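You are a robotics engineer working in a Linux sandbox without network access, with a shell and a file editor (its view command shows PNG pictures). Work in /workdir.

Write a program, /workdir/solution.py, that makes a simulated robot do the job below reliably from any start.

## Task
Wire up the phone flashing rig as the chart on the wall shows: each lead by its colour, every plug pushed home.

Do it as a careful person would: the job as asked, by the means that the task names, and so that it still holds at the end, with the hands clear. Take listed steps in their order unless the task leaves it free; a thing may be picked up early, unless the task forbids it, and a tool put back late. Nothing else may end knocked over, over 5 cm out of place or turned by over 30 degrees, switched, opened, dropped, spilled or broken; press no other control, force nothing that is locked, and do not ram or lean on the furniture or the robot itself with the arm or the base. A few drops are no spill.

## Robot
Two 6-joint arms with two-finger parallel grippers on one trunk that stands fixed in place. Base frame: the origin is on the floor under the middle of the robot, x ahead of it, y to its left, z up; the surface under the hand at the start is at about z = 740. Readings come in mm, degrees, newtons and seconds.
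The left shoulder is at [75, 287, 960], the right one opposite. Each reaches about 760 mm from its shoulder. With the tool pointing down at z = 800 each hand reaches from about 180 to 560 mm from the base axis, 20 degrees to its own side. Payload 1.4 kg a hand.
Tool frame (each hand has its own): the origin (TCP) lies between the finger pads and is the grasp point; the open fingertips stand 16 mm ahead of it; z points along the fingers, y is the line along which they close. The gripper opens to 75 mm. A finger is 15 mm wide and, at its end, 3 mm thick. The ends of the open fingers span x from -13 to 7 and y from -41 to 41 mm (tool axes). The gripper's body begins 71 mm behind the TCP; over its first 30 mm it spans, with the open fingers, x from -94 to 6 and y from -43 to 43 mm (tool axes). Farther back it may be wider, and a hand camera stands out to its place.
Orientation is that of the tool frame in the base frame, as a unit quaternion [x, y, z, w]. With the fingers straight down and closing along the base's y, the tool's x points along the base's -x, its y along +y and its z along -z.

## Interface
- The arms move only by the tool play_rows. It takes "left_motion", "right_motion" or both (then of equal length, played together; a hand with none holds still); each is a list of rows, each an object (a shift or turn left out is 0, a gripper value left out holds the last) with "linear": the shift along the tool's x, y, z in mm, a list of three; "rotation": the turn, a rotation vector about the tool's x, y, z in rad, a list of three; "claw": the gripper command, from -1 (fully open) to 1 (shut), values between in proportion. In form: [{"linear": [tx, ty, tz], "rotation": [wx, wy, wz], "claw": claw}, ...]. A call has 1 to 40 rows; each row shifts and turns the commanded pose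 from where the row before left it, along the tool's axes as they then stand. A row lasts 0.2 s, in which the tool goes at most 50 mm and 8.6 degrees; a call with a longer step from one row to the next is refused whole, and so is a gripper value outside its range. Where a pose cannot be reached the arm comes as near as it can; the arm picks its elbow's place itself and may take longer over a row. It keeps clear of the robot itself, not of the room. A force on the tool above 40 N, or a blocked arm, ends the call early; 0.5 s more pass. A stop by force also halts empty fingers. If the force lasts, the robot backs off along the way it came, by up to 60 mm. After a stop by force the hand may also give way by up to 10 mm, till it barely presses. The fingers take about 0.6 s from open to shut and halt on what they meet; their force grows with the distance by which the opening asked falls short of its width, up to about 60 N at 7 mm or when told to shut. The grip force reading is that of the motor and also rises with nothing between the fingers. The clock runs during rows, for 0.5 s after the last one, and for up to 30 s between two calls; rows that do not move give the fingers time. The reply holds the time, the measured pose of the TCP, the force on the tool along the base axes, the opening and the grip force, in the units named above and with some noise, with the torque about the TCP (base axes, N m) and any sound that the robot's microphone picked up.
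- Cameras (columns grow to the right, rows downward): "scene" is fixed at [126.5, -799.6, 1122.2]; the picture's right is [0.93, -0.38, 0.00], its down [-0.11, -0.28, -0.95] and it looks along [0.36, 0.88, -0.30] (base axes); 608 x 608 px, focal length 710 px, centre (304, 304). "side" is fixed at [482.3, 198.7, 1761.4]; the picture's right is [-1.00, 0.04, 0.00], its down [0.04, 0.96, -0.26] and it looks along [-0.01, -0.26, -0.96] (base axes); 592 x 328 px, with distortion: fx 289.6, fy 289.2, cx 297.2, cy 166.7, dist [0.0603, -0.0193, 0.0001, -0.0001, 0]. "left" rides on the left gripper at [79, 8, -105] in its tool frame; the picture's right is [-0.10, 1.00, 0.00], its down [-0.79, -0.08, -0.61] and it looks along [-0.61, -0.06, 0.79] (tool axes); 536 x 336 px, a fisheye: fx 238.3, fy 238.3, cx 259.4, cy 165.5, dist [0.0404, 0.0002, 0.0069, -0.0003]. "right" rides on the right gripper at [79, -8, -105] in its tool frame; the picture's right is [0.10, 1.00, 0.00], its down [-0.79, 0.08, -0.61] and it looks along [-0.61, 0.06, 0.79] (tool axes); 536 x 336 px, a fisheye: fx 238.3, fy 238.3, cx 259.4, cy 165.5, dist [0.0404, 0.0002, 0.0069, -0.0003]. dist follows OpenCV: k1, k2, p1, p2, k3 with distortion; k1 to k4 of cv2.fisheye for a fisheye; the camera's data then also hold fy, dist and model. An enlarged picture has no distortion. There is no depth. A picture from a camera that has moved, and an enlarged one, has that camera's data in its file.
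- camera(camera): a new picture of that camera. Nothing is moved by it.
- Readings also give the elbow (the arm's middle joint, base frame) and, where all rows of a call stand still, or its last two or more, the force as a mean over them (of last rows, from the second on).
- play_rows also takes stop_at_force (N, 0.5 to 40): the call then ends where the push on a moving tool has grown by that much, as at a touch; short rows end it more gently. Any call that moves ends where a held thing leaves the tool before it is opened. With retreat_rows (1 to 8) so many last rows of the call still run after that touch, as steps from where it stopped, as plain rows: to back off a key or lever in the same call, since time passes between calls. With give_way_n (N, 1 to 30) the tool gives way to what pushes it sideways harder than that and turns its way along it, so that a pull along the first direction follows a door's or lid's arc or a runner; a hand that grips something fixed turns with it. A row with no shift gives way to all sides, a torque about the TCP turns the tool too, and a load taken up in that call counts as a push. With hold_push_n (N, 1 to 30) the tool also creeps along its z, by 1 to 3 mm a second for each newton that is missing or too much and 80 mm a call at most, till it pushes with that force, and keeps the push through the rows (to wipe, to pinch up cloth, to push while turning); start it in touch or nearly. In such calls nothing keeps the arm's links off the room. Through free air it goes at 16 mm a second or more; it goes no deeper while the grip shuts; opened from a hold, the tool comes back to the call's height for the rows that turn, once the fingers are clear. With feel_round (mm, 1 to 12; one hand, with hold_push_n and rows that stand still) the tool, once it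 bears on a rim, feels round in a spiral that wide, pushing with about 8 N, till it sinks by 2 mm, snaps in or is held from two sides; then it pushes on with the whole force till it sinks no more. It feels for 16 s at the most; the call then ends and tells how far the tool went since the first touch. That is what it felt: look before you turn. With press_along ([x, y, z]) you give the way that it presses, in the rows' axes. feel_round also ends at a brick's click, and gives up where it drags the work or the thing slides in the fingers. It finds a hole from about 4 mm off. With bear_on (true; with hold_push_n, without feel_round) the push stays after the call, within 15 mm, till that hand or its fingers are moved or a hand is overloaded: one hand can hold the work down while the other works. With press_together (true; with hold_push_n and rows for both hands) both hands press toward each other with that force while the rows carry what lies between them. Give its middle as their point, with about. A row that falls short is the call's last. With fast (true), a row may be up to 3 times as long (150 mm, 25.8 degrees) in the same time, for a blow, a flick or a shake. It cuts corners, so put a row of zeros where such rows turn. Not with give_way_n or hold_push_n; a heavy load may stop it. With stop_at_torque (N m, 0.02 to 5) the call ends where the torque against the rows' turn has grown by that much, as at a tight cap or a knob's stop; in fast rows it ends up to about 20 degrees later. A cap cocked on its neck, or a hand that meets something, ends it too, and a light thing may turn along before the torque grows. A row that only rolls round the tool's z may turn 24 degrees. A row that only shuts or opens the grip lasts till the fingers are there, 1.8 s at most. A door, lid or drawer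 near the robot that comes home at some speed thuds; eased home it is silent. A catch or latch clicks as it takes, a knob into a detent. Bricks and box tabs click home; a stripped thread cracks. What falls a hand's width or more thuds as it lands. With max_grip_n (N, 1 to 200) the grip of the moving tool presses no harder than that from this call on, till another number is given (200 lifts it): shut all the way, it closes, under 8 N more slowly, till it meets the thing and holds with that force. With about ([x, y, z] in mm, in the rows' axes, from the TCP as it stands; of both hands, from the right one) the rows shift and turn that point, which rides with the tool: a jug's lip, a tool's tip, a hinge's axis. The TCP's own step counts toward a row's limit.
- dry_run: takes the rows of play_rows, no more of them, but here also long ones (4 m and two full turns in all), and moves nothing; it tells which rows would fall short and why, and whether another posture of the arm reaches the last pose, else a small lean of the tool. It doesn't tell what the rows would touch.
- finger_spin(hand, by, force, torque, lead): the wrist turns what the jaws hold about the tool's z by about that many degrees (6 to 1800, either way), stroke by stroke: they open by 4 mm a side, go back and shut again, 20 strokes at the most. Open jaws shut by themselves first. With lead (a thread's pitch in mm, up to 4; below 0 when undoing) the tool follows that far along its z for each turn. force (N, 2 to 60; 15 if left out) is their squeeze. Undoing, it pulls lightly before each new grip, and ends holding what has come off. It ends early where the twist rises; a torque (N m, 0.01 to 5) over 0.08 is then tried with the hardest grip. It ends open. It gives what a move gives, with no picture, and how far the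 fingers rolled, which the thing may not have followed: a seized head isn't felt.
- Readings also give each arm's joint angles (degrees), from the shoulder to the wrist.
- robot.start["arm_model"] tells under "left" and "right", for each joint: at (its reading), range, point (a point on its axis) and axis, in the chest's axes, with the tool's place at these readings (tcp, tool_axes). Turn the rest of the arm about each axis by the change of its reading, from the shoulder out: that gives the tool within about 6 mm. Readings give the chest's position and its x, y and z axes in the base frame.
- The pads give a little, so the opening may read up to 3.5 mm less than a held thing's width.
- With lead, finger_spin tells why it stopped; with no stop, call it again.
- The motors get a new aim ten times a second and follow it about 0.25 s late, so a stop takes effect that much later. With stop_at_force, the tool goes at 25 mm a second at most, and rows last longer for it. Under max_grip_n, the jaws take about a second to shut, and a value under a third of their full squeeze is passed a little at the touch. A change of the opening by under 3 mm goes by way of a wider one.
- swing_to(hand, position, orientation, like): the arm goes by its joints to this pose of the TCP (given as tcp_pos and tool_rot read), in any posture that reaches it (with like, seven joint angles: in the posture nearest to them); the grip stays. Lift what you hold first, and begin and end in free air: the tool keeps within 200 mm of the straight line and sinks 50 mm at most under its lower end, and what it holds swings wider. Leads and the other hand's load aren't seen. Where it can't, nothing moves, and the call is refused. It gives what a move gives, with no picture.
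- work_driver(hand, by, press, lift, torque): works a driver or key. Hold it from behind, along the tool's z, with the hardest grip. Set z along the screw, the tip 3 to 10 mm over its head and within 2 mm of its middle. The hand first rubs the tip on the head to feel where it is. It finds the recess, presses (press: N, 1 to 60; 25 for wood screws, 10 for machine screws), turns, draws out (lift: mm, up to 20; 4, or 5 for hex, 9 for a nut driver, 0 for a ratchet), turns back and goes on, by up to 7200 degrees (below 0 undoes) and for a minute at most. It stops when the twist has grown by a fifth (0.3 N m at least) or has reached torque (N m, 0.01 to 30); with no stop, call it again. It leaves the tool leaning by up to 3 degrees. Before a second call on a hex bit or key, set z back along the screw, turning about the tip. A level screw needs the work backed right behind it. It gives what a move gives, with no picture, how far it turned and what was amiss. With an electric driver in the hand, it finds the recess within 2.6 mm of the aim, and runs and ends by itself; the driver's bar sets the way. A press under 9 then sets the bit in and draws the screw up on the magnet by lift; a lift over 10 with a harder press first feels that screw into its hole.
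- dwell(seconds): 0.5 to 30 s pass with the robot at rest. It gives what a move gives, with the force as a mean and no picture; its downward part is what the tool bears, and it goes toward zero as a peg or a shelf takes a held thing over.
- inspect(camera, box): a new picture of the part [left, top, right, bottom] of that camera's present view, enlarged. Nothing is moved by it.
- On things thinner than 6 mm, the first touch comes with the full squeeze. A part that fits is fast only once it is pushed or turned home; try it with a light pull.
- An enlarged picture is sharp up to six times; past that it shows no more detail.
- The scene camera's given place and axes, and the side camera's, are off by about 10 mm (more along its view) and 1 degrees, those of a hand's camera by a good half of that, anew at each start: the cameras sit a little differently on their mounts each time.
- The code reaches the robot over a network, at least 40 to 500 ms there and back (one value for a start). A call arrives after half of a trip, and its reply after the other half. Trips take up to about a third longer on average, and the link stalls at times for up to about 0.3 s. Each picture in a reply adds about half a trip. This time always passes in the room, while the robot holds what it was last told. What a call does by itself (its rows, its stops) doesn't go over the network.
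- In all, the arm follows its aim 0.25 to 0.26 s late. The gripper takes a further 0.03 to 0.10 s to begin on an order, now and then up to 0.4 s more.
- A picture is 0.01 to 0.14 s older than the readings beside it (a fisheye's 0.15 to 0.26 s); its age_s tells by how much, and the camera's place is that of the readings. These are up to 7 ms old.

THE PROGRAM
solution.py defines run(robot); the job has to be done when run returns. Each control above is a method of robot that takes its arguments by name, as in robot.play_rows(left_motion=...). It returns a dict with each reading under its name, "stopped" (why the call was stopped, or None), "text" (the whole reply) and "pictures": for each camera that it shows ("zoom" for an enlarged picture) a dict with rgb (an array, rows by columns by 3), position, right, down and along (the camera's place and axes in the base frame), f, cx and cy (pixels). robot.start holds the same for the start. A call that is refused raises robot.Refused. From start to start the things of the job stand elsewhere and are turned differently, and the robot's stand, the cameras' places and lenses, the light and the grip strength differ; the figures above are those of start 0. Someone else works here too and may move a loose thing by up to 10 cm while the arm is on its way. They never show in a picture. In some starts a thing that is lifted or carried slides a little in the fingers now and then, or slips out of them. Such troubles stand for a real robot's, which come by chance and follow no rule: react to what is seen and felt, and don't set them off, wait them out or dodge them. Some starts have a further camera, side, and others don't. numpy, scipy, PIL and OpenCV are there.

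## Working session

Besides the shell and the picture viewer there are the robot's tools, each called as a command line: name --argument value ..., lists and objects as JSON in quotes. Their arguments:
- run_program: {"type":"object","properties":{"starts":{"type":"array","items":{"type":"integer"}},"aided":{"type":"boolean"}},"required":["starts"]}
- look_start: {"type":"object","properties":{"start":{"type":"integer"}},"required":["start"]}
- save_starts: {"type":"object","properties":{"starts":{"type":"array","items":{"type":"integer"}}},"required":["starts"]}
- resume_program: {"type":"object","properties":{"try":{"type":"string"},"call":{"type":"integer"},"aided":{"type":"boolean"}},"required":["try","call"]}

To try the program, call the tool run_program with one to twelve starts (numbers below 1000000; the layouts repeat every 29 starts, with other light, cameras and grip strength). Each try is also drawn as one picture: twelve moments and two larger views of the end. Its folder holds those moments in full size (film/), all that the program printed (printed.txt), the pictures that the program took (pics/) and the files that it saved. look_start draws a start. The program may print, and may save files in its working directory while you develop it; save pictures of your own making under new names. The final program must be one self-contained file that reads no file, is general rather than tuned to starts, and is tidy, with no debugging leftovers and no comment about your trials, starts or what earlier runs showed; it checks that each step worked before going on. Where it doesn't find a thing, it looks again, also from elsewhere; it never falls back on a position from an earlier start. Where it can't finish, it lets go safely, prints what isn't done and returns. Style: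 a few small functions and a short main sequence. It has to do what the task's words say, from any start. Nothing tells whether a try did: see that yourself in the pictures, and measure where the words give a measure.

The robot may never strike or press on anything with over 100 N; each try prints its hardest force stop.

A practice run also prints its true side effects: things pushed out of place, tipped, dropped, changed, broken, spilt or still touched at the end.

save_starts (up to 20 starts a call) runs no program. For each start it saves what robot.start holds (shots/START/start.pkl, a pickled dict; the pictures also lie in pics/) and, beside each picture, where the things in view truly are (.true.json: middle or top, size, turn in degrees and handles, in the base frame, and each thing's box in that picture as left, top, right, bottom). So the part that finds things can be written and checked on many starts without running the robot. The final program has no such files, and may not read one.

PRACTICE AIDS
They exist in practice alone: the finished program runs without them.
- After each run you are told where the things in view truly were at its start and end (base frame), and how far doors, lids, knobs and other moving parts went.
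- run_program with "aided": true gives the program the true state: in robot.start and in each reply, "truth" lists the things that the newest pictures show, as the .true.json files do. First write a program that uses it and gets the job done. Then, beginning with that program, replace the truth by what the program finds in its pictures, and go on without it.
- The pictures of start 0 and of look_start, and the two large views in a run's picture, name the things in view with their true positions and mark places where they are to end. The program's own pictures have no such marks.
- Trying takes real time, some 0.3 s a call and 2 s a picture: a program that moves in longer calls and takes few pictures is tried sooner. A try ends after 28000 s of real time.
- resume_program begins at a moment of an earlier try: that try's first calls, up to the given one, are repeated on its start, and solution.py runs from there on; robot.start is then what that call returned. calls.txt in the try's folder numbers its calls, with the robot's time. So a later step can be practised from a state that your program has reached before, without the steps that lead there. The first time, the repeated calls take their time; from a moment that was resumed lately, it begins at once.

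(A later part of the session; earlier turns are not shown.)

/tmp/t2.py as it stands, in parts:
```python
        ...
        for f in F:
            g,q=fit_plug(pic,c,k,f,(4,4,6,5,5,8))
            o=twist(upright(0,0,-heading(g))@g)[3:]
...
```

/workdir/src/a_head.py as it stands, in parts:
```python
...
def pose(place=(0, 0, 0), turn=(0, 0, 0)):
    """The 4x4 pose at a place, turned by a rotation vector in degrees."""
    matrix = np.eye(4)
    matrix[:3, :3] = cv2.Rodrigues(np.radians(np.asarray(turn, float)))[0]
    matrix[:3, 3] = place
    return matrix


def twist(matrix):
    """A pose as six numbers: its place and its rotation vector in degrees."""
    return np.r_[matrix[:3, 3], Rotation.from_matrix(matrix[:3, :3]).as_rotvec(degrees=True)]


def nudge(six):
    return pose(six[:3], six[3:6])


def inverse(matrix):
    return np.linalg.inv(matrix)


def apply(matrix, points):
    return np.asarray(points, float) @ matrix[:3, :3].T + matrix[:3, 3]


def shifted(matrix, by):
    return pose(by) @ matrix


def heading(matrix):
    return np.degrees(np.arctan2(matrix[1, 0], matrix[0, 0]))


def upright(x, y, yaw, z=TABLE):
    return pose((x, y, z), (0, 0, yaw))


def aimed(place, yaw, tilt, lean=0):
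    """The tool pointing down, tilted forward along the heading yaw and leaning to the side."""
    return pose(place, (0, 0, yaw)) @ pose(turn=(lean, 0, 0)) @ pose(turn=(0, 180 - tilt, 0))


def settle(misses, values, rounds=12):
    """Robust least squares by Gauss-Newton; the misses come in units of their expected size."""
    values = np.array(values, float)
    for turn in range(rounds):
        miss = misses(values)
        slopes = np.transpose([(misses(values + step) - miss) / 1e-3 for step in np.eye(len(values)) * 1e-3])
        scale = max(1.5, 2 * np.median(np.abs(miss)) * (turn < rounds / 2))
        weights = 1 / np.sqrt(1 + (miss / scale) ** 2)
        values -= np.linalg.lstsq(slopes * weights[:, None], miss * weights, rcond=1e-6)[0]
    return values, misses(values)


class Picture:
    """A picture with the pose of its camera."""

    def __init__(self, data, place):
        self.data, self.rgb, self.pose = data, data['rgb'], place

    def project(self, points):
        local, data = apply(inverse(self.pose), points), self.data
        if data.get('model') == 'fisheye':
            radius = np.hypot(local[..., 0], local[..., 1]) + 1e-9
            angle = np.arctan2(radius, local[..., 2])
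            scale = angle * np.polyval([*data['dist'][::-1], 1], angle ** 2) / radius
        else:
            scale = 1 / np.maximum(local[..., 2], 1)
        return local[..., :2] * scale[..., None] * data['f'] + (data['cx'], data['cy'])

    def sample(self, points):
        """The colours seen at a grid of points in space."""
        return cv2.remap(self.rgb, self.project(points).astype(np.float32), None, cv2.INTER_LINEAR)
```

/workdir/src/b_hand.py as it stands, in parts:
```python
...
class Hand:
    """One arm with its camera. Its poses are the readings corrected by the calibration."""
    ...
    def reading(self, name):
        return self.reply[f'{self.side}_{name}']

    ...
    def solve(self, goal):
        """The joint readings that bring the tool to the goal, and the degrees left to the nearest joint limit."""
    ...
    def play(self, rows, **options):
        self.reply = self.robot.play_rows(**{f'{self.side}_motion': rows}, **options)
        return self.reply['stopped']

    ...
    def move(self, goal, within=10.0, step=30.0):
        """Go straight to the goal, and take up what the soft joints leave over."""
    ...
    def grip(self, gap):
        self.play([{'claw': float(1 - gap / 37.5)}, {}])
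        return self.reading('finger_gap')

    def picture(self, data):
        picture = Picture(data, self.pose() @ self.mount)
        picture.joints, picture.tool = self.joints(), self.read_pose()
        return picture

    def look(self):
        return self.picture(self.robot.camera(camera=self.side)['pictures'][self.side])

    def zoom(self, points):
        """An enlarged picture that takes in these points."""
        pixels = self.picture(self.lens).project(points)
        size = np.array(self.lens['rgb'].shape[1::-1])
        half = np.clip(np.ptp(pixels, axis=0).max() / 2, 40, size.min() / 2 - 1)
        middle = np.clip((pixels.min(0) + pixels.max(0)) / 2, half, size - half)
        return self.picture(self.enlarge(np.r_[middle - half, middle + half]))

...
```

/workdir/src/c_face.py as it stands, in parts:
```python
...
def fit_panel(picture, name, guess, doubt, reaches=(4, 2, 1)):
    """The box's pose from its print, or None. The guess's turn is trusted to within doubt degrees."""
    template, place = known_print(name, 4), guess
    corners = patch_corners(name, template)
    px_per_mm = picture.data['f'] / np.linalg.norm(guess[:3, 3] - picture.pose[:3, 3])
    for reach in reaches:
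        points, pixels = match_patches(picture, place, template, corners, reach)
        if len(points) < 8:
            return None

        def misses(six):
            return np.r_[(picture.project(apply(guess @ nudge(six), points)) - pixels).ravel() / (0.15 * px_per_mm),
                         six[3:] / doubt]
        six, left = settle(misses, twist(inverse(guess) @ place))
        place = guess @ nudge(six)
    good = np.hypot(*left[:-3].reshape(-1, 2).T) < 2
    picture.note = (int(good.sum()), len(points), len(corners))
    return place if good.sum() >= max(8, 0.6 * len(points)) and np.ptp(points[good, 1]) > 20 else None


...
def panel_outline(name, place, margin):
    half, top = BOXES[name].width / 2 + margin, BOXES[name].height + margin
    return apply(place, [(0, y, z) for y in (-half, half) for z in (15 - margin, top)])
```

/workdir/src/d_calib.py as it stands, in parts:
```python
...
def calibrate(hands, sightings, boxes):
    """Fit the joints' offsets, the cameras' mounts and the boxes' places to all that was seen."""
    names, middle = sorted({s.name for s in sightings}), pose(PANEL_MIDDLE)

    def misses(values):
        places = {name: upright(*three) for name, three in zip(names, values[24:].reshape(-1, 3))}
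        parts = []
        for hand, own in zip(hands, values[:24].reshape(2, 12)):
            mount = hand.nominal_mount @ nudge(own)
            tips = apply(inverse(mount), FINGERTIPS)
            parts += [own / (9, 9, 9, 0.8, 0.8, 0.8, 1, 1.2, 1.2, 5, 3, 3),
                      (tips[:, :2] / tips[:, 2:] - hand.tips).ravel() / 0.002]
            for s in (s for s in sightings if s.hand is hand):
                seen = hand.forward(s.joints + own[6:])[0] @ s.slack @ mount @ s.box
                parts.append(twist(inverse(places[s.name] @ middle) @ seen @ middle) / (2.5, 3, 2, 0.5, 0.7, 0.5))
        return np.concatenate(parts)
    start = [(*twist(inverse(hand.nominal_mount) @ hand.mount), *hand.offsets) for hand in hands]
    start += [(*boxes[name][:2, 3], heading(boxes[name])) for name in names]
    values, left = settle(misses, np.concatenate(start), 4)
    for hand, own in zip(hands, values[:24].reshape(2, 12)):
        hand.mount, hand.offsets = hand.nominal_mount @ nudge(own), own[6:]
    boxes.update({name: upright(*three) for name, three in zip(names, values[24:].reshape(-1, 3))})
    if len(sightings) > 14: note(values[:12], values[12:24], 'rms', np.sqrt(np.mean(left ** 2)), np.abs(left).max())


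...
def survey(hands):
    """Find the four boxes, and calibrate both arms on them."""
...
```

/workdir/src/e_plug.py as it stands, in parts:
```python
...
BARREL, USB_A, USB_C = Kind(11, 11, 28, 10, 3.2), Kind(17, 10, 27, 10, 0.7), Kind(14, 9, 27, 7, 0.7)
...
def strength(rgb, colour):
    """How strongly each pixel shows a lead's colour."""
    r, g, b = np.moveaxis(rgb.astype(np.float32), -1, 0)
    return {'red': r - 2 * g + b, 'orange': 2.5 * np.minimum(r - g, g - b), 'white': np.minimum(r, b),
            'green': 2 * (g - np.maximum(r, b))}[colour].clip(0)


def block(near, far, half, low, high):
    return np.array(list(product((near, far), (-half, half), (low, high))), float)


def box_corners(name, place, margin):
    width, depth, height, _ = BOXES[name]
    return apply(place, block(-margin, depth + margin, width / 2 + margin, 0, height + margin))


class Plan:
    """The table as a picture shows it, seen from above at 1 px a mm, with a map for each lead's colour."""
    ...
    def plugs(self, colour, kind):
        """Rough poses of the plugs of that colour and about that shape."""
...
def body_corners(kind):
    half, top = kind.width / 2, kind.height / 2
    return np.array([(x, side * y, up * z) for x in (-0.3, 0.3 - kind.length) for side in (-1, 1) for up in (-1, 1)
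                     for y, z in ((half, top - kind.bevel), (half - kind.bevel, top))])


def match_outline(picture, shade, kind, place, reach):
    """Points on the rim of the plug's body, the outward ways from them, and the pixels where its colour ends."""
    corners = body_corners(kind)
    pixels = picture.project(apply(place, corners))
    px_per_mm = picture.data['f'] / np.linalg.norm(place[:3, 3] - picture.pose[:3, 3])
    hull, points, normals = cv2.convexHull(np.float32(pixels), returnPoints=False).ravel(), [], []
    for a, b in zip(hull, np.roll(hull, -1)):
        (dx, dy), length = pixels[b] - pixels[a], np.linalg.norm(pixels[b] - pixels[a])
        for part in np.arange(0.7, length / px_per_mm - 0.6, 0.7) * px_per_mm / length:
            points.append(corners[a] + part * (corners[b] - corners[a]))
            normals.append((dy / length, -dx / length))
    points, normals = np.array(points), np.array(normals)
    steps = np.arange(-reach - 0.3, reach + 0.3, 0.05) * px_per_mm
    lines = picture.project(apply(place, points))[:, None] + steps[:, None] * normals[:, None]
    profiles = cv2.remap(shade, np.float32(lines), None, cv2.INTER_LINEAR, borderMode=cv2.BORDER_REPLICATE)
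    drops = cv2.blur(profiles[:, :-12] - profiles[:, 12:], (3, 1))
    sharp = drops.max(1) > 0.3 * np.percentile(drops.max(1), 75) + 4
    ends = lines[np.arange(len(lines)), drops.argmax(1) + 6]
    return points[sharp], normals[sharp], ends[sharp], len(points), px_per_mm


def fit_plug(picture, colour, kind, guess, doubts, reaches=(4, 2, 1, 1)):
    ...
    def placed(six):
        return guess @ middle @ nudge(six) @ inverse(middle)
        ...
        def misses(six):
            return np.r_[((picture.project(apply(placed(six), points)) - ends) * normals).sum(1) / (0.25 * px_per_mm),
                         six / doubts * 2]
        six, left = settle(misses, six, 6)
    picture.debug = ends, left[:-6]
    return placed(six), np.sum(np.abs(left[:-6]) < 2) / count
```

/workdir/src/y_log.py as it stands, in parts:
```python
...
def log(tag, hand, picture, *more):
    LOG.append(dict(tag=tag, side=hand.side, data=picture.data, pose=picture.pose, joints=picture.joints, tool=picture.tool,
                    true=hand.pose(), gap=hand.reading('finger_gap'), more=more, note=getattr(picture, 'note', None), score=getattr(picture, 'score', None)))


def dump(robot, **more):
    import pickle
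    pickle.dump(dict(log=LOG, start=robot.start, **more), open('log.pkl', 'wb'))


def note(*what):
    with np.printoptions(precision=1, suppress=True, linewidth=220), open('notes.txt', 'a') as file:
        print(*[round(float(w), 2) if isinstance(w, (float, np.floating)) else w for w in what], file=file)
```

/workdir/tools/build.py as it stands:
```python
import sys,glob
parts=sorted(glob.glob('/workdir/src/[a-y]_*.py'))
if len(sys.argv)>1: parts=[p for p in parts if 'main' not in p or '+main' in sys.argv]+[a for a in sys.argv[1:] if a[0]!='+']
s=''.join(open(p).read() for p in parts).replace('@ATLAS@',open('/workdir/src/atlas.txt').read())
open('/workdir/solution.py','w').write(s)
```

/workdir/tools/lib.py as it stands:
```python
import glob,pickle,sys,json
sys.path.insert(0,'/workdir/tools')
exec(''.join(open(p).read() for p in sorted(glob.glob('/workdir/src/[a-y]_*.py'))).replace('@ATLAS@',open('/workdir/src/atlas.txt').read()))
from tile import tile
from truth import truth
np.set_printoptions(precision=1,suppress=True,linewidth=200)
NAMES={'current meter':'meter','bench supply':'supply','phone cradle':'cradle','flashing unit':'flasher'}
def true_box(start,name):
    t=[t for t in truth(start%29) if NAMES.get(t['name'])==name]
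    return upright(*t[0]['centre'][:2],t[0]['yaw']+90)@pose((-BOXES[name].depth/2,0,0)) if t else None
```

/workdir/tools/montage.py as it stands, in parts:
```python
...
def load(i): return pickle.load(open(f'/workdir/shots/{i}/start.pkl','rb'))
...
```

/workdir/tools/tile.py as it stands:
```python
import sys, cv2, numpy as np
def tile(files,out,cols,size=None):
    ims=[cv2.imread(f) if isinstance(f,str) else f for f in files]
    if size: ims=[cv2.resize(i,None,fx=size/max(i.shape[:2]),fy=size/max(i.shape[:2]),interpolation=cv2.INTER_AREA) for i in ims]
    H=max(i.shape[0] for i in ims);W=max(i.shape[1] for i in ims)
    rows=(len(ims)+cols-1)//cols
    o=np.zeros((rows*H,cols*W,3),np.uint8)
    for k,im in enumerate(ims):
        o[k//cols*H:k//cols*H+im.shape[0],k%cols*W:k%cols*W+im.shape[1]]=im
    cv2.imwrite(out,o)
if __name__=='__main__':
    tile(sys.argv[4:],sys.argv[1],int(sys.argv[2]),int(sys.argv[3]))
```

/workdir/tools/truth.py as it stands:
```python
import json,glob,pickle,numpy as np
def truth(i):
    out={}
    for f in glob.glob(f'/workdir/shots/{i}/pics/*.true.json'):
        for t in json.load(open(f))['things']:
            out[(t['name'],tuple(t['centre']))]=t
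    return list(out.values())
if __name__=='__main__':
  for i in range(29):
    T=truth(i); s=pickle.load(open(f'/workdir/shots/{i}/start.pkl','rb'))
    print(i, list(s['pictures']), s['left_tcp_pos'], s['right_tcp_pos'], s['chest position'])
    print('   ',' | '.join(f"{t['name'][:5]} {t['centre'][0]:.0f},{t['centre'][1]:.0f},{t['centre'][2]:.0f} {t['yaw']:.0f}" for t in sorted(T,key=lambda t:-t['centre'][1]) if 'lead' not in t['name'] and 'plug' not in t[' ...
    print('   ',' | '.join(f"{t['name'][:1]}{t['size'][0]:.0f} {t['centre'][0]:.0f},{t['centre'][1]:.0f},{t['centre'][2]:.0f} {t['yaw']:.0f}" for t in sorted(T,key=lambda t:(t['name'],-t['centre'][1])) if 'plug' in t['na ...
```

View /workdir/view/p.png

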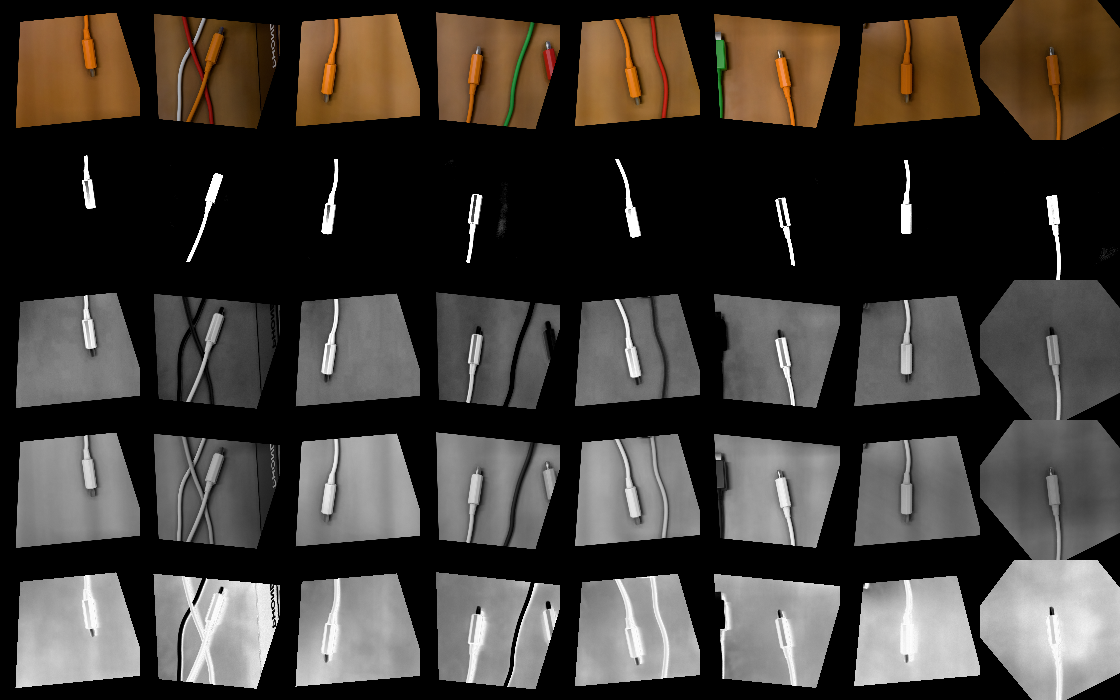

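```bash
cd /workdir && python3 - <<'E'
s=open('src/e_plug.py').read()
a=s.index("    r, g, b = np.moveaxis(rgb");b=s.index("def block")
s=s[:a]+'''    r, g, b = np.moveaxis(rgb.astype(np.float32), -1, 0)
    amber = np.minimum(r - g, g - b)
    return {'red': r - 2 * g + b, 'orange': 1.2 * amber + np.minimum(0.8 * r, 4 * amber), 'white': np.minimum(r, b),
            'green': 2 * (g - np.maximum(r, b))}[colour].clip(0)


'''+s[b:]
s=s.replace('''            return np.r_[((picture.project(apply(placed(six), points)) - ends) * normals).sum(1) / (0.25 * px_per_mm),
                         six / doubts * 2]
        six, left = settle(misses, six, 6)
    picture.debug = ends, left[:-6]
    return placed(six), np.sum(np.abs(left[:-6]) < 2) / count''','''            return ((picture.project(apply(placed(six), points)) - ends) * normals).sum(1) / (0.25 * px_per_mm)
        six, left = settle(misses, six, np.divide(doubts, 4), 6)
    picture.debug = ends, left
    return placed(six), np.sum(np.abs(left) < 2) / count''')
open('src/e_plug.py','w').write(s)
s=open('src/a_head.py').read()
a=s.index("def settle");b=s.index("class Picture")
s=s[:a]+'''def settle(misses, values, doubts, rounds=12):
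    """Robust least squares. The misses come in units of their expected size; the values lie near 0, within their doubts."""
    values, prior = np.array(values, float), np.diag(1 / np.asarray(doubts, float))
    for turn in range(rounds):
        miss = misses(values)
        slopes = np.transpose([(misses(values + step) - miss) / 1e-3 for step in np.eye(len(values)) * 1e-3])
        scale = max(1.5, 2 * np.median(np.abs(miss)) * (turn < rounds / 2))
        weights = 1 / np.sqrt(1 + (miss / scale) ** 2)
        values -= np.linalg.lstsq(np.r_[slopes * weights[:, None], prior], np.r_[miss * weights, prior @ values], rcond=None)[0]
    return values, misses(values)


'''+s[b:]
open('src/a_head.py','w').write(s)
s=open('src/c_face.py').read()
s=s.replace('''            return np.r_[(picture.project(apply(guess @ nudge(six), points)) - pixels).ravel() / (0.15 * px_per_mm),
                         six[3:] / doubt]
        six, left = settle(misses, twist(inverse(guess) @ place))''','''            return (picture.project(apply(guess @ nudge(six), points)) - pixels).ravel() / (0.15 * px_per_mm)
        six, left = settle(misses, twist(inverse(guess) @ place), [100] * 3 + [doubt] * 3)''')
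s=s.replace("left[:-3].reshape","left.reshape")
open('src/c_face.py','w').write(s)
s=open('src/d_calib.py').read()
s=s.replace('''            parts += [own / (9, 9, 9, 0.8, 0.8, 0.8, 1, 1.2, 1.2, 5, 3, 3),
                      (tips[:, :2] / tips[:, 2:] - hand.tips).ravel() / 0.002]''','''            parts.append((tips[:, :2] / tips[:, 2:] - hand.tips).ravel() / 0.002)''')
s=s.replace("values, left = settle(misses, np.concatenate(start), 4)","doubts = [9, 9, 9, 0.8, 0.8, 0.8, 1, 1.2, 1.2, 5, 3, 3] * 2 + [1e4] * 3 * len(names)\n    values, left = settle(misses, np.concatenate(start), doubts, 4)")
open('src/d_calib.py','w').write(s)
E
sed -i 's/(4,4,6,5,5,8)/(4,4,4,4,4,8)/g; s/\[round(fit_plug(pic,c,kk,f,(4,4,4,4,4,8))\[1\],2)/[round(float(fit_plug(pic,c,kk,f,(4,4,2,2,2,8))[1]),2)/' /tmp/t2.py
python3 /tmp/t.py | grep -o "orange[^|]*" | tr '\n' ' '; python3 /tmp/t2.py
```

```text
orange 426,297 80 s0.67 0.5 orange 432,302 80 s0.66  orange 497,-210 -70 s0.98  orange 496,-217 -70 s0.98  orange 350,-180 -80 s0.86  orange 352,-186 -80 s0.89  orange 406,248 80 s0.83  orange 408,253 80 s0.9  orange 398,466 90 s0.86  orange 342,-64 -90 s0.82  orange 342,-57 -100 s0.84  7 red 11 z 0.1 [2.6 0.6] -2.6 0.91 []
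7 orange 11 z -1.6 [-2.9  0.2] -2.9 0.95 []
7 white 17 z 2.8 [-2.1  3.6] -3.5 0.91 [0.91, 0.46]
7 green 14 z -1.2 [0.5 0.1] -2.2 0.84 [0.47, 0.84]
7 red 11 z -5.3 [9.  0.1] -363.8 0.9 []
7 orange 11 z 1.4 [0.9 0.4] -3.2 0.93 []
7 white 14 z -4.1 [ 0.2 -0.2] -2.8 0.9 [0.47, 0.89]
7 green 17 z -1.2 [ 0.9 -0. ] -362.5 0.92 [0.93, 0.57]
12 red 11 z -0.4 [-1.   0.4] 0.8 0.54 []
12 orange 11 z 3.5 [-0.   0.2] 0.1 0.92 []
12 white 17 z 0.2 [0.9 0.1] 0.1 0.99 [0.99, 0.65]
12 green 14 z 2.3 [0.1 0.6] 0.6 0.49 [0.22, 0.39]
12 red 11 z -1.4 [0.4 0.1] -359.5 0.9 []
12 orange 11 z -0.6 [ 1.5 -0.9] 0.3 0.91 []
12 white 14 z -2.4 [-0.1  0.1] 0.3 0.93 [0.3, 0.93]
12 green 17 z 0.6 [-0.9  0.5] 0.2 0.93 [0.93, 0.28]
20 red 11 z -3.3 [-10.1   0.6] 0.8 0.84 []
20 orange 11 z 1.9 [0.4 0.3] 1.2 0.91 []
20 white 17 z -2.3 [-1.1  0.9] 1.5 0.92 [0.93, 0.42]
20 green 14 z -4.1 [-0.   0.3] 1.0 0.85 [0.51, 0.89]
20 red 11 z -1.8 [-6.   0.2] 0.8 0.89 []
20 orange 11 z -2.4 [-1.8  0. ] -359.1 0.97 []
20 white 14 z -0.4 [-0.8  1. ] 0.4 0.87 [0.29, 0.88]
20 green 17 z 2.1 [0.7 1.9] -359.2 0.94 [0.94, 0.49]
26 red 11 z 0.8 [0.2 0.2] -0.3 0.78 []
26 orange 11 z 0.9 [-2.3 -0.4] 0.5 0.88 []
26 white 17 z 1.8 [ 1.9 -0.2] -0.0 1.0 [1.0, 0.65]
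26 green 14 z -0.1 [1.1 1. ] 0.6 0.91 [0.24, 0.88]
26 red 11 z -2.0 [-6.6 -0.3] 0.4 0.75 []
26 orange 11 z -2.8 [7.8 1.7] -359.0 0.91 []
26 white 14 z 3.9 [-5.7  0.5] 0.1 0.86 [0.37, 0.54]
26 green 17 z 0.9 [ 0.1 -0.1] 0.8 0.92 [0.92, 0.57]
```

```bash
cd /workdir && python3 - <<'E'
s=open('src/e_plug.py').read()
a=s.index("def match_outline")
s=s[:a]+'''def match_outline(picture, colour, kind, place, reach):
    """Points on the rim of the plug's body, the outward ways from them, and the pixels where its colour ends."""
    corners = body_corners(kind)
    pixels = picture.project(apply(place, corners))
    px_per_mm = picture.data['f'] / np.linalg.norm(place[:3, 3] - picture.pose[:3, 3])
    hull, points, normals = cv2.convexHull(np.float32(pixels), returnPoints=False).ravel(), [], []
    for a, b in zip(hull, np.roll(hull, -1)):
        (dx, dy), length = pixels[b] - pixels[a], np.linalg.norm(pixels[b] - pixels[a])
        for part in np.arange(0.7, length / px_per_mm - 0.6, 0.7) * px_per_mm / length:
            points.append(corners[a] + part * (corners[b] - corners[a]))
            normals.append((dy / length, -dx / length))
    points, normals = np.array(points), np.array(normals)
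    steps = np.arange(-reach - 0.3, reach + 0.3, 0.05) * px_per_mm
    lines = picture.project(apply(place, points))[:, None] + steps[:, None] * normals[:, None]
    shade = cv2.GaussianBlur(strength(picture.rgb, colour), (0, 0), 1)
    profiles = cv2.remap(shade, np.float32(lines), None, cv2.INTER_LINEAR, borderMode=cv2.BORDER_REPLICATE)
    drops = cv2.blur(profiles[:, :-12] - profiles[:, 12:], (3, 1))
    sharp = drops.max(1) > 0.3 * np.percentile(drops.max(1), 75) + 4
    ends = lines[np.arange(len(lines)), drops.argmax(1) + 6]
    picture.debug = ends[sharp]
    return points[sharp], normals[sharp] / px_per_mm, ends[sharp], len(points)


def fit_plug(pictures, colour, kind, guess, doubts, reaches=(4, 2, 1, 1)):
    """The plug's pose from its outline, and the share of the outline that fits. The doubts are those of the guess."""
    middle, six = pose((-kind.length / 2, 0, 0)), np.zeros(6)

    def placed(six):
        return guess @ middle @ nudge(six) @ inverse(middle)
    for reach in reaches:
        matches = [match_outline(picture, colour, kind, placed(six), reach) for picture in pictures]
        if any(len(points) < 10 for points, *_ in matches):
            return guess, 0

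        def misses(six):
            return np.concatenate([((picture.project(apply(placed(six), points)) - ends) * normals).sum(1) / 0.25
                                   for picture, (points, normals, ends, _) in zip(pictures, matches)])
        six, left = settle(misses, six, np.divide(doubts, 4), 6)
    return placed(six), np.sum(np.abs(left) < 2) / sum(count for *_, count in matches)

'''
open('src/e_plug.py','w').write(s)
E
cat > /tmp/exp.py <<'E'
SOCK={'IN':('meter',33,35.5),'OUT':('meter',-33,35.5),'DC':('supply',37,35.5),'USB':('supply',-37,35.5),'BATTERY':('cradle',36.7,25.1),'PHONE':('cradle',-23.8,63.3),'POWER':('flasher',35,35.5),'DATA':('flasher',-35,35.5)}
def hold(kind,tilt=45,back=20):
    return aimed((-back,0,-kind.height/2),0,tilt)@pose((-6,0,-16))
def around(p,m):
    return apply(p,block(-14-m,m-14,m,-m/2,m/2))
def tr(reply,c):
    return [(t['centre'],t['yaw'],t['tilt']) for t in reply.get('truth',[]) if t['name']==c+' plug']
def one(robot,h,boxes,c,kind,sock):
    t=[t for t in robot.start['truth'] if t['name']==c+' plug' and t['centre'][1]*h.sign>0][0]
    solids=[box_corners(n,b,8) for n,b in boxes.items()]
    C=np.array(t['centre'])
    h.move(aimed(C+(0,0,130),45*h.sign,0)@pose((-30,0,0)))
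    pic=h.zoom(C+block(-55,55,55,0,0));log('top',h,pic)
    p=Plan(pic,solids,C,(70,70)).plugs(c,kind)[0]
    p,q=fit_plug([pic],c,kind,p,(4,4,2,2,2,8));note('top',twist(p),q)
    p=upright(*p[:2,3],heading(p),p[2,3])
    g=p@hold(kind);note('margin',h.solve(g)[1])
    h.grip(kind.width+12)
    h.move(shifted(g,(0,0,70)),3)
    a=h.zoom(around(p,25));log('high',h,a,p)
    p,q=fit_plug([a],c,kind,p,(6,6,2,2,2,4),(6,3,1,1));note('high',twist(p),q)
    p=upright(*p[:2,3],heading(p),p[2,3]);g=p@hold(kind)
    h.move(shifted(g,(0,0,20)),2)
    b=h.zoom(around(p,22));log('low',h,b,p)
    p,q=fit_plug([a,b],c,kind,p,(6,6,6,3,3,4),(3,2,1,1));note('both',twist(p),q)
    p=upright(*p[:2,3],heading(p),p[2,3]);g=p@hold(kind)
    h.move(shifted(g,(0,0,8)),1.2)
    for i in range(12):
        h.play([{'linear':(np.array([0,0,-1.])@h.pose()[:3,:3]).tolist()},{},{}])
        note(i,twist(inverse(g)@h.pose()),'z',h.pose()[2,3]-g[2,3],h.reading('force'))
    b=h.zoom(around(p,22));log('down',h,b,p)
    h.play([{'claw':1},{},{}]);note('gap',h.reading('finger_gap'),h.reading('grip_force'),h.reading('force'))
    b=h.zoom(around(p,22));log('shut',h,b,p)
    held=inverse(h.pose())@p
    h.move(shifted(h.pose(),(0,0,50)))
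    b=h.zoom(around(h.pose()@held,22));log('lifted',h,b,h.pose()@held)
    name,y,z=SOCK[sock];S=boxes[name]@pose((0,y,z))
    held=inverse(hold(kind))
    for off in (70,40,20):
        h.move(S@pose((-off-kind.tip,0,0))@inverse(held),2)
        log('wide',h,h.look())
        a=h.zoom(panel_outline(name,boxes[name],5));f=fit_panel(a,name,boxes[name],2,(8,4,2,1));log('panel',h,a,name,f)
        note('panel',None if f is None else twist(inverse(boxes[name])@f),getattr(a,'note',0))
        if f is not None: boxes[name]=f;S=f@pose((0,y,z))
        b=h.zoom(around(h.pose()@held,22));log('held',h,b,h.pose()@held,S)
    note('held',twist(held).tolist(),'S',twist(S).tolist())
def run(robot):
    L, R = hands = Hand(robot, 'left'), Hand(robot, 'right')
    try:
        boxes = survey(hands)
        note({n:twist(b).round(2).tolist() for n,b in boxes.items()})
        one(robot,L,boxes,'red',BARREL,'IN')
    finally:
        dump(robot,boxes=boxes,cal=[(h.mount,h.offsets) for h in hands])
E
python3 tools/build.py /tmp/exp.py
```

```text
(no output)
```

run_program --starts '[20]' --aided true

```text
start 20: the program ran to its end; ended at 164 s after 90 calls; force stops 0; side effects: fl red lead a is still touched; picture: runs/011_start20/film.png
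truly, at the start (base frame, mm): red lead middle [431.0, 80.0, 742.0]; red plug middle [436.0, 326.0, 745.0], turned -1.0 degrees; red plug middle [435.0, -167.0, 745.0], turned -175.0 degrees; orange lead middle [352.0, -12.0, 742.0]; orange plug middle [405.0, 228.0, 745.0], turned -13.0 degrees; orange plug middle [304.0, -255.0, 745.0], turned 168.0 degrees; white lead middle [422.0, -105.0, 743.0]; white plug middle [414.0, 141.0, 747.0], turned -3.0 degrees; white plug middle [448.0, -348.0, 744.0], turned -173.0 degrees; green lead middle [258.0, -25.0, 742.0]; green plug middle [276.0, 219.0, 744.0], turned -4.0 degrees; green plug middle [239.0, -271.0, 745.0], turned 176.0 degrees; bench supply middle [545.0, 48.0, 795.0], turned -84.0 degrees; phone cradle middle [559.0, -140.0, 776.0], turned -90.0 degrees; flashing unit middle [541.0, -310.0, 783.0], turned -88.0 degrees; current meter middle [555.0, 208.0, 788.0], turned -83.0 degrees
truly, at the end (base frame, mm): red lead middle [435.0, 48.0, 749.0]; red plug middle [452.0, 228.0, 777.0], turned -83.0 degrees; red plug middle [430.0, -182.0, 746.0], turned -179.0 degrees; orange lead middle [351.0, -12.0, 742.0]; orange plug middle [404.0, 228.0, 746.0], turned -18.0 degrees; orange plug middle [303.0, -254.0, 745.0], turned 168.0 degrees; white lead middle [421.0, -108.0, 742.0]; white plug middle [389.0, 133.0, 745.0], turned 12.0 degrees; white plug middle [448.0, -349.0, 744.0], turned -173.0 degrees; green lead middle [258.0, -25.0, 742.0]; green plug middle [276.0, 219.0, 744.0], turned -4.0 degrees; green plug middle [239.0, -271.0, 745.0], turned 176.0 degrees; current meter middle [555.0, 208.0, 788.0], turned -83.0 degrees; bench supply middle [545.0, 48.0, 795.0], turned -84.0 degrees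; flashing unit middle [541.0, -310.0, 783.0], turned -88.0 degrees; phone cradle middle [559.0, -140.0, 776.0], turned -90.0 degrees
```

```bash
cd /workdir && tail -n +5 runs/011_start20/notes.txt; tail -5 runs/011_start20/calls.txt | cut -c1-200; cat > tools/show.py <<'E'
import sys; sys.path.insert(0,'/workdir/tools')
from lib import *
L=pickle.load(open(f'/workdir/runs/{sys.argv[1]}/log.pkl','rb'))
tags=sys.argv[4].split(',') if len(sys.argv)>4 else None
ims=[]
for i,e in enumerate(L['log']):
    if (tags and (e['tag'] in tags or str(i) in tags)) or (not tags and e['tag'] not in('tips','sight')):
        im=e['data']['rgb'][::-1,::-1,::-1].copy()
        cv2.putText(im,f"{i} {e['tag']}",(5,30),0,1,(255,255,0),2);ims.append(im)
tile(ims,'/workdir/view/p.png',int(sys.argv[2]),int(sys.argv[3]))
E
python3 tools/show.py 011_start20 5 320
```

```text
{'cradle': [502.93, -130.59, 740.0, 0.0, 0.0, 0.19], 'meter': [502.22, 212.61, 740.0, 0.0, 0.0, 8.41], 'supply': [482.99, 50.45, 740.0, 0.0, 0.0, 6.61], 'flasher': [496.03, -305.46, 740.0, 0.0, 0.0, 2.4]}
top [435.8 352.7 744.7  -1.6  -1.1  89.4] 0.53
margin 11.97
high [435.  352.6 744.6   0.1  -0.4  89.4] 0.88
both [435.1 349.5 746.6  -1.5  -0.1  89.4] 0.67
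0 [-4.9  0.5 -4.5 -0.2 -0.3  0. ] z 6.64 [-0.9, -0.1, 0.8]
1 [-4.3 -0.2 -4.2 -0.2 -0.3  0. ] z 6.02 [-0.6, 0.9, 0.8]
2 [-3.6 -0.7 -3.7 -0.2 -0.3  0. ] z 5.12 [-0.7, 1.1, 0.4]
3 [-3.2 -1.  -3.5 -0.2 -0.3  0. ] z 4.73 [-0.7, 0.2, 0.5]
4 [-2.8 -0.9 -2.9 -0.  -0.3  0. ] z 4.02 [-0.7, 0.8, 0.8]
5 [-1.6 -0.9 -2.  -0.2 -0.3  0. ] z 2.5 [-0.8, 0.0, 0.9]
6 [-1.2 -0.8 -1.8 -0.2 -0.3  0.1] z 2.11 [-1.0, 0.5, 0.6]
7 [-1.1 -1.2 -1.7 -0.1 -0.3  0.1] z 2.0 [-1.6, 0.1, 0.6]
8 [ 0.1 -0.5 -0.6 -0.2 -0.3  0.1] z 0.31 [-1.3, 0.4, -0.4]
9 [ 0.8 -1.5  0.3 -0.1 -0.3 -0.1] z -0.81 [-0.9, 1.4, -0.2]
10 [ 1.5 -1.5  1.  -0.2 -0.3  0. ] z -1.71 [-1.7, 0.7, 1.8]
11 [ 1.7 -1.5  0.8 -0.1 -0.4  0.1] z -1.81 [-2.6, -0.4, 2.3]
gap 9.1 53.9 [-1.5, 1.2, 1.3]
panel [-0.7 -2.8  1.4  0.3 -0.  -0.1] (52, 53, 92)
panel [-0.   2.6 -0.4  0.1 -0.   0.5] (42, 43, 92)
panel [-0.7  0.2 -0.2 -0.   0.  -0.2] (50, 51, 92)
held [-12.03122292025696, 0.0, 26.25304832720494, -0.0, -135.0, -0.0] S [495.82994253955127, 244.92855622984382, 776.3922431540518, 0.27068968228162077, -0.013940540445943823, 8.607537983001412]
86 162.0 s inspect
87 163.2 s play_rows
88 163.3 s camera
89 163.5 s inspect
90 164.2 s inspect
```

View /workdir/view/p.png

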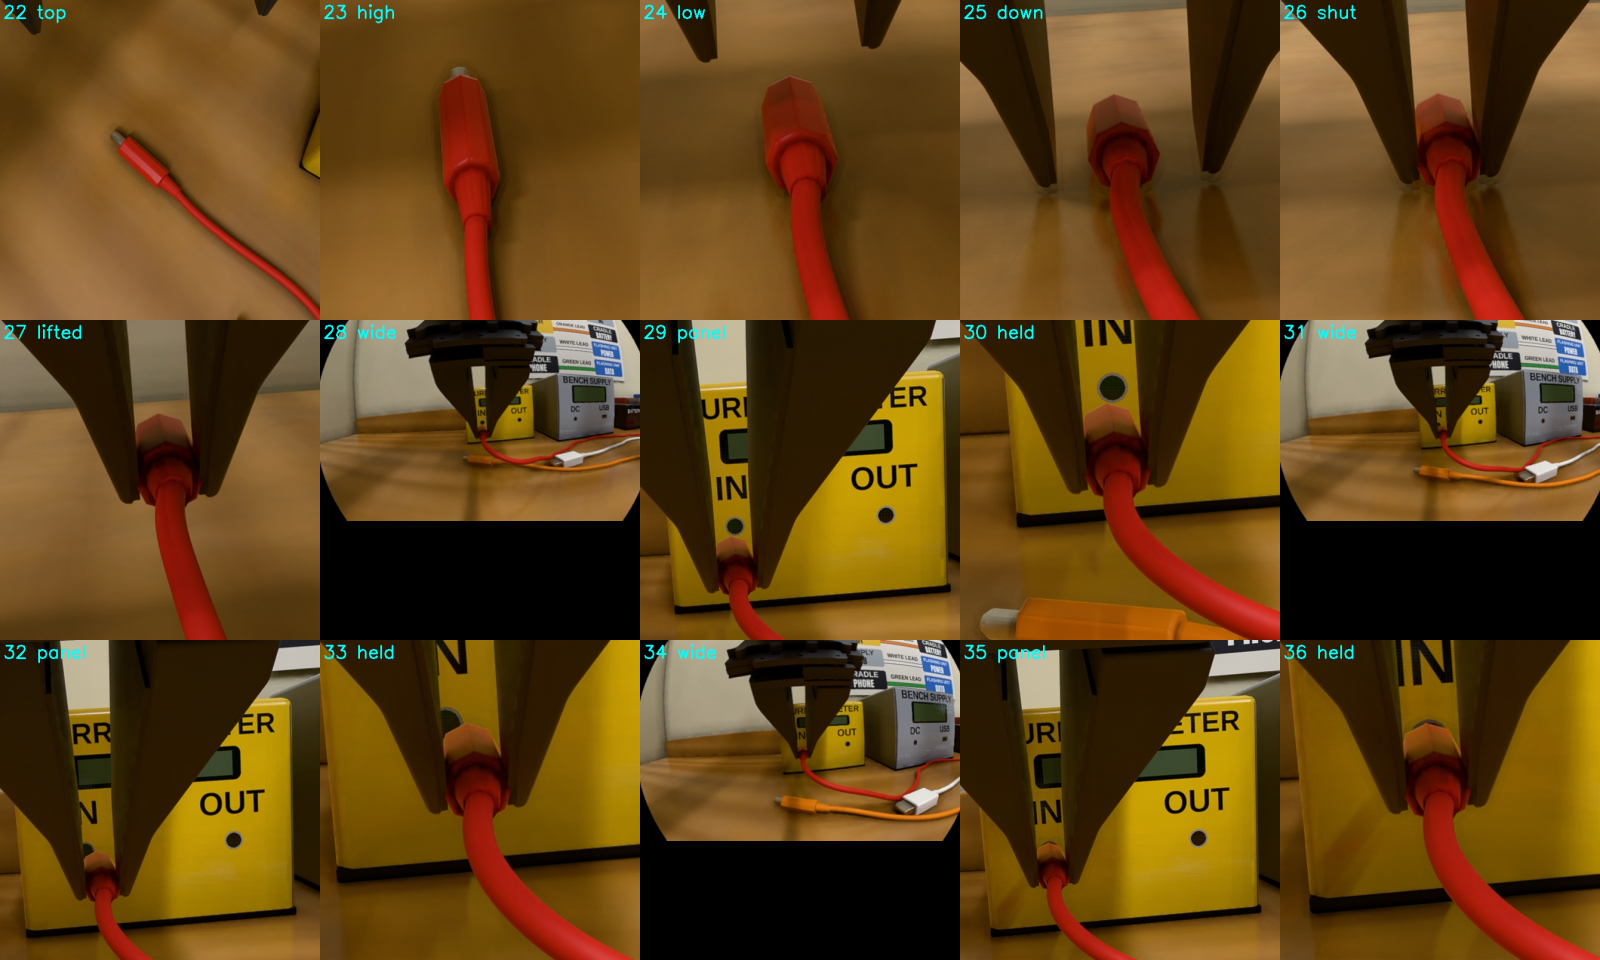

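```bash
cd /workdir && cat > /tmp/common.py <<'E'
SOCK={'IN':('meter',33,35.5),'OUT':('meter',-33,35.5),'DC':('supply',37,35.5),'USB':('supply',-37,35.5),'BATTERY':('cradle',36.7,25.1),'PHONE':('cradle',-23.8,63.3),'POWER':('flasher',35,35.5),'DATA':('flasher',-35,35.5)}
def hold(kind,tilt=45,back=20):
    return aimed((-back,0,-kind.height/2),0,tilt)@pose((-6,0,-16))
def around(p,m):
    return apply(p,block(-14-m,m-14,m,-m/2,m/2))
def tr(reply,c):
    return [(t['centre'],t['yaw'],t['tilt']) for t in reply.get('truth',[]) if t['name']==c+' plug']
def restore(robot,run):
    import pickle
    D=pickle.load(open(f'/workdir/runs/{run}/log.pkl','rb'))
    now=robot.start;robot.start=D['start']
    hands=Hand(robot,'left'),Hand(robot,'right')
    for h,(m,o) in zip(hands,D['cal']): h.mount,h.offsets=m,o;h.reply=robot.dwell(seconds=.5)
    return hands,D['boxes']
E
cat > /tmp/exp.py <<'E'
def run(robot):
    hands,boxes=restore(robot,'011_start20');h=hands[0];kind=BARREL
    try:
        name,y,z=SOCK['IN'];S=boxes[name]@pose((0,y,z));held=inverse(hold(kind))
        st=lambda w:note(w,twist(inverse(S)@h.pose()@held),h.reading('force'),h.reading('finger_gap'),h.reply['stopped'],h.reply.get('sound'))
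        st('start')
        h.move(S@pose((-5-kind.tip,0,0))@inverse(held),1);st('near')
        ax=S[:3,0]@h.pose()[:3,:3]
        for i in range(12):
            h.play([{'linear':(ax*1).tolist()}]*2+[{},{}]);st(i)
            if i in(3,11):note(h.reply['text'])
            if np.linalg.norm(h.reading('force'))>20:break
        log('pushed',h,h.zoom(around(h.pose()@held,22)))
        h.grip(30);st('open')
        h.move(shifted(h.pose(),(-10,0,80)))
        log('after',h,h.zoom(around(S,25)))
        h.move(shifted(S@aimed((0,0,0),0,20)@pose((30,0,-110)),(-40,0,0)))
        log('after',h,h.zoom(around(S,25)))
    finally:
        dump(robot,boxes=boxes,cal=[(h.mount,h.offsets) for h in hands])
E
python3 tools/build.py /tmp/common.py /tmp/exp.py
```

```text
(no output)
```

resume_program --try "011_start20" --call 87 --aided true

```text
start 20: the program ran to its end; ended at 188 s after 21 calls; force stops 0; side effects: none; picture: runs/012_start20/film.png
truly, at the start (base frame, mm): red lead middle [431.0, 80.0, 742.0]; red plug middle [436.0, 326.0, 745.0], turned -1.0 degrees; red plug middle [435.0, -167.0, 745.0], turned -175.0 degrees; orange lead middle [352.0, -12.0, 742.0]; orange plug middle [405.0, 228.0, 745.0], turned -13.0 degrees; orange plug middle [304.0, -255.0, 745.0], turned 168.0 degrees; white lead middle [422.0, -105.0, 743.0]; white plug middle [414.0, 141.0, 747.0], turned -3.0 degrees; white plug middle [448.0, -348.0, 744.0], turned -173.0 degrees; green lead middle [258.0, -25.0, 742.0]; green plug middle [276.0, 219.0, 744.0], turned -4.0 degrees; green plug middle [239.0, -271.0, 745.0], turned 176.0 degrees; bench supply middle [545.0, 48.0, 795.0], turned -84.0 degrees; phone cradle middle [559.0, -140.0, 776.0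], turned -90.0 degrees; flashing unit middle [541.0, -310.0, 783.0], turned -88.0 degrees; current meter middle [555.0, 208.0, 788.0], turned -83.0 degrees
truly, at the end (base frame, mm): red lead middle [440.0, 49.0, 749.0]; red plug middle [477.0, 230.0, 776.0], turned -83.0 degrees; red plug middle [430.0, -182.0, 746.0], turned -179.0 degrees; orange lead middle [351.0, -12.0, 742.0]; orange plug middle [404.0, 228.0, 746.0], turned -17.0 degrees; orange plug middle [303.0, -254.0, 746.0], turned 168.0 degrees; white lead middle [421.0, -108.0, 742.0]; white plug middle [389.0, 133.0, 745.0], turned 12.0 degrees; white plug middle [448.0, -349.0, 744.0], turned -173.0 degrees; green lead middle [258.0, -25.0, 742.0]; green plug middle [276.0, 219.0, 744.0], turned -4.0 degrees; green plug middle [239.0, -271.0, 745.0], turned 176.0 degrees; current meter middle [556.0, 208.0, 788.0], turned -83.0 degrees; bench supply middle [545.0, 48.0, 795.0], turned -84.0 degrees; flashing unit middle [541.0, -310.0, 783.0], turned -88.0 degrees; phone cradle middle [559.0, -140.0, 776.0], turned -90.0 degrees
```

```bash
cd /workdir && cat runs/012_start20/notes.txt; python3 tools/show.py 012_start20 3 400
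```

```text
start [-29.    0.8   0.2   0.2  -0.4   0.1] [-1.9, 1.2, 0.5] 9.4 None None
near [-14.7  -0.1   0.9  -0.2  -0.4   0.3] [-0.8, 0.2, 0.7] 9.4 None None
0 [-13.8  -0.   -0.8  -0.2  -0.1   0.5] [-1.0, -0.2, -0.2] 9.4 None None
1 [-12.1  -0.3  -1.8   0.    0.1   0.4] [-3.1, 0.0, 1.3] 9.4 None None
2 [-11.5   0.1  -1.7   0.1   0.1   0.3] [-3.3, 0.2, 0.7] 9.4 None None
3 [-10.8   0.3  -1.8   0.2   0.3   0.2] [-4.3, -0.2, 3.0] 9.4 None None
t: 170.8
left_tcp_pos: [455.4, 227.3, 785.5]
left_tool_rot: [-0.09, 0.921, 0.01, 0.38]
left_force: [-4.3, -0.2, 3.0]
left_mean force: [-4.71, 0.15, 2.98]
left_torque: [0.05, -0.15, 0.07]
left_finger_gap: 9.4
left_grip_force: 54.2
left_joint angles: [14.5, 24.8, 0.0, 135.4, -22.8, 105.0, 19.9]
left_elbow: [188.5, 269.0, 1200.8]
right_tcp_pos: [357.7, -401.0, 952.7]
right_tool_rot: [0.153, 0.905, -0.077, 0.389]
right_force: [0.8, 0.9, 0.3]
right_mean force: [0.45, 0.19, 0.26]
right_torque: [0.01, 0.03, -0.04]
right_finger_gap: 75.0
right_grip_force: 0.1
right_joint angles: [-17.5, -21.3, 0.0, 138.0, 16.6, 92.4, 0.6]
right_elbow: [-12.8, -276.0, 1205.9]
left joints allow a turn about the tool's z of: [140.0, -100.0]
chest position: [-0.2, 0.1, 960.0]
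chest axes: [[1.0, 0.0, 0.0001], [0.0, 1.0, 0.0], [-0.0001, 0.0, 1.0]]
4 [-10.    0.5  -1.9   0.2   0.5   0.1] [-6.4, -0.2, 3.0] 9.4 None None
5 [-9.8  0.3 -2.   0.4  0.9  0. ] [-6.1, 0.5, 4.6] 9.4 None None
6 [-9.   0.4 -2.   0.6  1.   0.2] [-7.0, -1.0, 4.6] 9.4 None None
7 [-8.1  0.1 -2.   0.7  1.2 -0. ] [-8.1, -0.6, 5.5] 9.4 None None
8 [-7.8  0.2 -2.1  0.7  1.5 -0.1] [-9.0, -1.3, 6.9] 9.4 None None
9 [-7.3  0.6 -2.5  0.8  1.6 -0.2] [-9.2, -0.9, 6.7] 9.4 None None
10 [-6.   0.7 -2.5  1.   1.8 -0.3] [-8.4, 0.2, 6.2] 9.4 None None
11 [-3.4  0.6 -2.9  0.8  2.  -0.2] [-8.6, -1.1, 6.5] 9.4 None None
t: 182.5
left_tcp_pos: [463.0, 228.7, 785.2]
left_tool_rot: [-0.085, 0.927, 0.013, 0.366]
left_force: [-8.6, -1.1, 6.5]
left_mean force: [-9.56, -0.73, 7.54]
left_torque: [0.08, -0.21, 0.07]
left_finger_gap: 9.4
left_grip_force: 53.9
left_joint angles: [13.8, 26.0, 0.0, 132.0, -19.0, 104.2, 19.0]
left_elbow: [192.5, 265.8, 1198.6]
right_tcp_pos: [357.7, -401.0, 952.7]
right_tool_rot: [0.153, 0.905, -0.077, 0.389]
right_force: [1.2, -0.3, -0.6]
right_mean force: [0.69, 0.0, -0.04]
right_torque: [0.02, 0.0, -0.02]
right_finger_gap: 75.0
right_grip_force: 0.1
right_joint angles: [-17.5, -21.4, 0.0, 138.1, 16.6, 92.4, 0.6]
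right_elbow: [-12.8, -276.0, 1205.9]
left joints allow a turn about the tool's z of: [140.0, -100.0]
chest position: [-0.3, 0.0, 960.0]
chest axes: [[1.0, 0.0, 0.0003], [0.0, 1.0, 0.0001], [-0.0003, -0.0001, 1.0]]
heard: snap
open [ 5.3  0.9 -3.   0.2  0.9 -0.1] [-1.1, -0.2, 2.4] 30.3 None None
```

View /workdir/view/p.png

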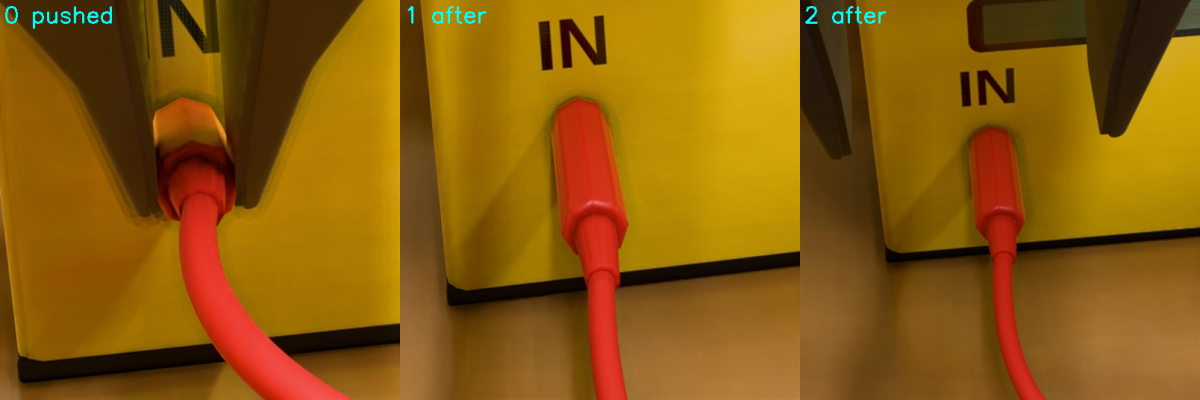

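```bash
cd /workdir && cat > /tmp/t3.py <<'E'
import sys,time; sys.path.insert(0,'/workdir/tools')
from lib import *
L=pickle.load(open(f'/workdir/runs/011_start20/log.pkl','rb'))
print(L['start']['arm_model']['left']['range'],L['start']['arm_model']['right']['range'], L['start'].keys())
ims=[]
for i in (28,):
    e=L['log'][i];pic=Picture(e['data'],L['cal'][0][0])
    for x in (6,-10):
        y,z=np.meshgrid(np.arange(-80,80,1/3),np.arange(-110,30,1/3))
        im=(pic.sample(np.dstack([0*y+x,y,z]))[...,::-1]/255)**.5*255;im=im.astype(np.uint8);im[::30,::2]=255;im[::2,::30]=255;ims.append(im)
f=sorted(glob.glob('/workdir/runs/011_start20/film/*'));print(f)
ims.append(cv2.imread(f[-1]))
tile(ims,'/workdir/view/p.png',3)
E
python3 /tmp/t3.py
```

```text
[[-148.0, 173.0], [-88.0, 118.0], [0.0, 0.0], [2.0, 175.0], [-88.0, 88.0], [2.0, 178.0], [-118.0, 118.0]] [[-148.0, 173.0], [-88.0, 118.0], [0.0, 0.0], [2.0, 175.0], [-88.0, 88.0], [2.0, 178.0], [-118.0, 118.0]] dict_keys(['stopped', 'text', 't', 'left_tcp_pos', 'left_tool_rot', 'left_force', 'left_torque', 'left_finger_gap', 'left_grip_force', 'left_joint angles', 'left_elbow', 'right_tcp_pos', 'right_tool_rot', 'right_force', 'right_torque', 'right_finger_gap', 'right_grip_force', 'right_joint angles', 'right_elbow', 'chest position', 'chest axes', 'truth', 'pictures', 'arm_model'])
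['/workdir/runs/011_start20/film/00_0s.png', '/workdir/runs/011_start20/film/01_13s.png', '/workdir/runs/011_start20/film/02_35s.png', '/workdir/runs/011_start20/film/03_43s.png', '/workdir/runs/011_start20/film/04_62s.png', '/workdir/runs/011_start20/film/05_75s.png', '/workdir/runs/011_start20/film/06_91s.png', '/workdir/runs/011_start20/film/07_107s.png', '/workdir/runs/011_start20/film/08_123s.png', '/workdir/runs/011_start20/film/09_130s.png', '/workdir/runs/011_start20/film/10_146s.png', '/workdir/runs/011_start20/film/11_164s.png']
```

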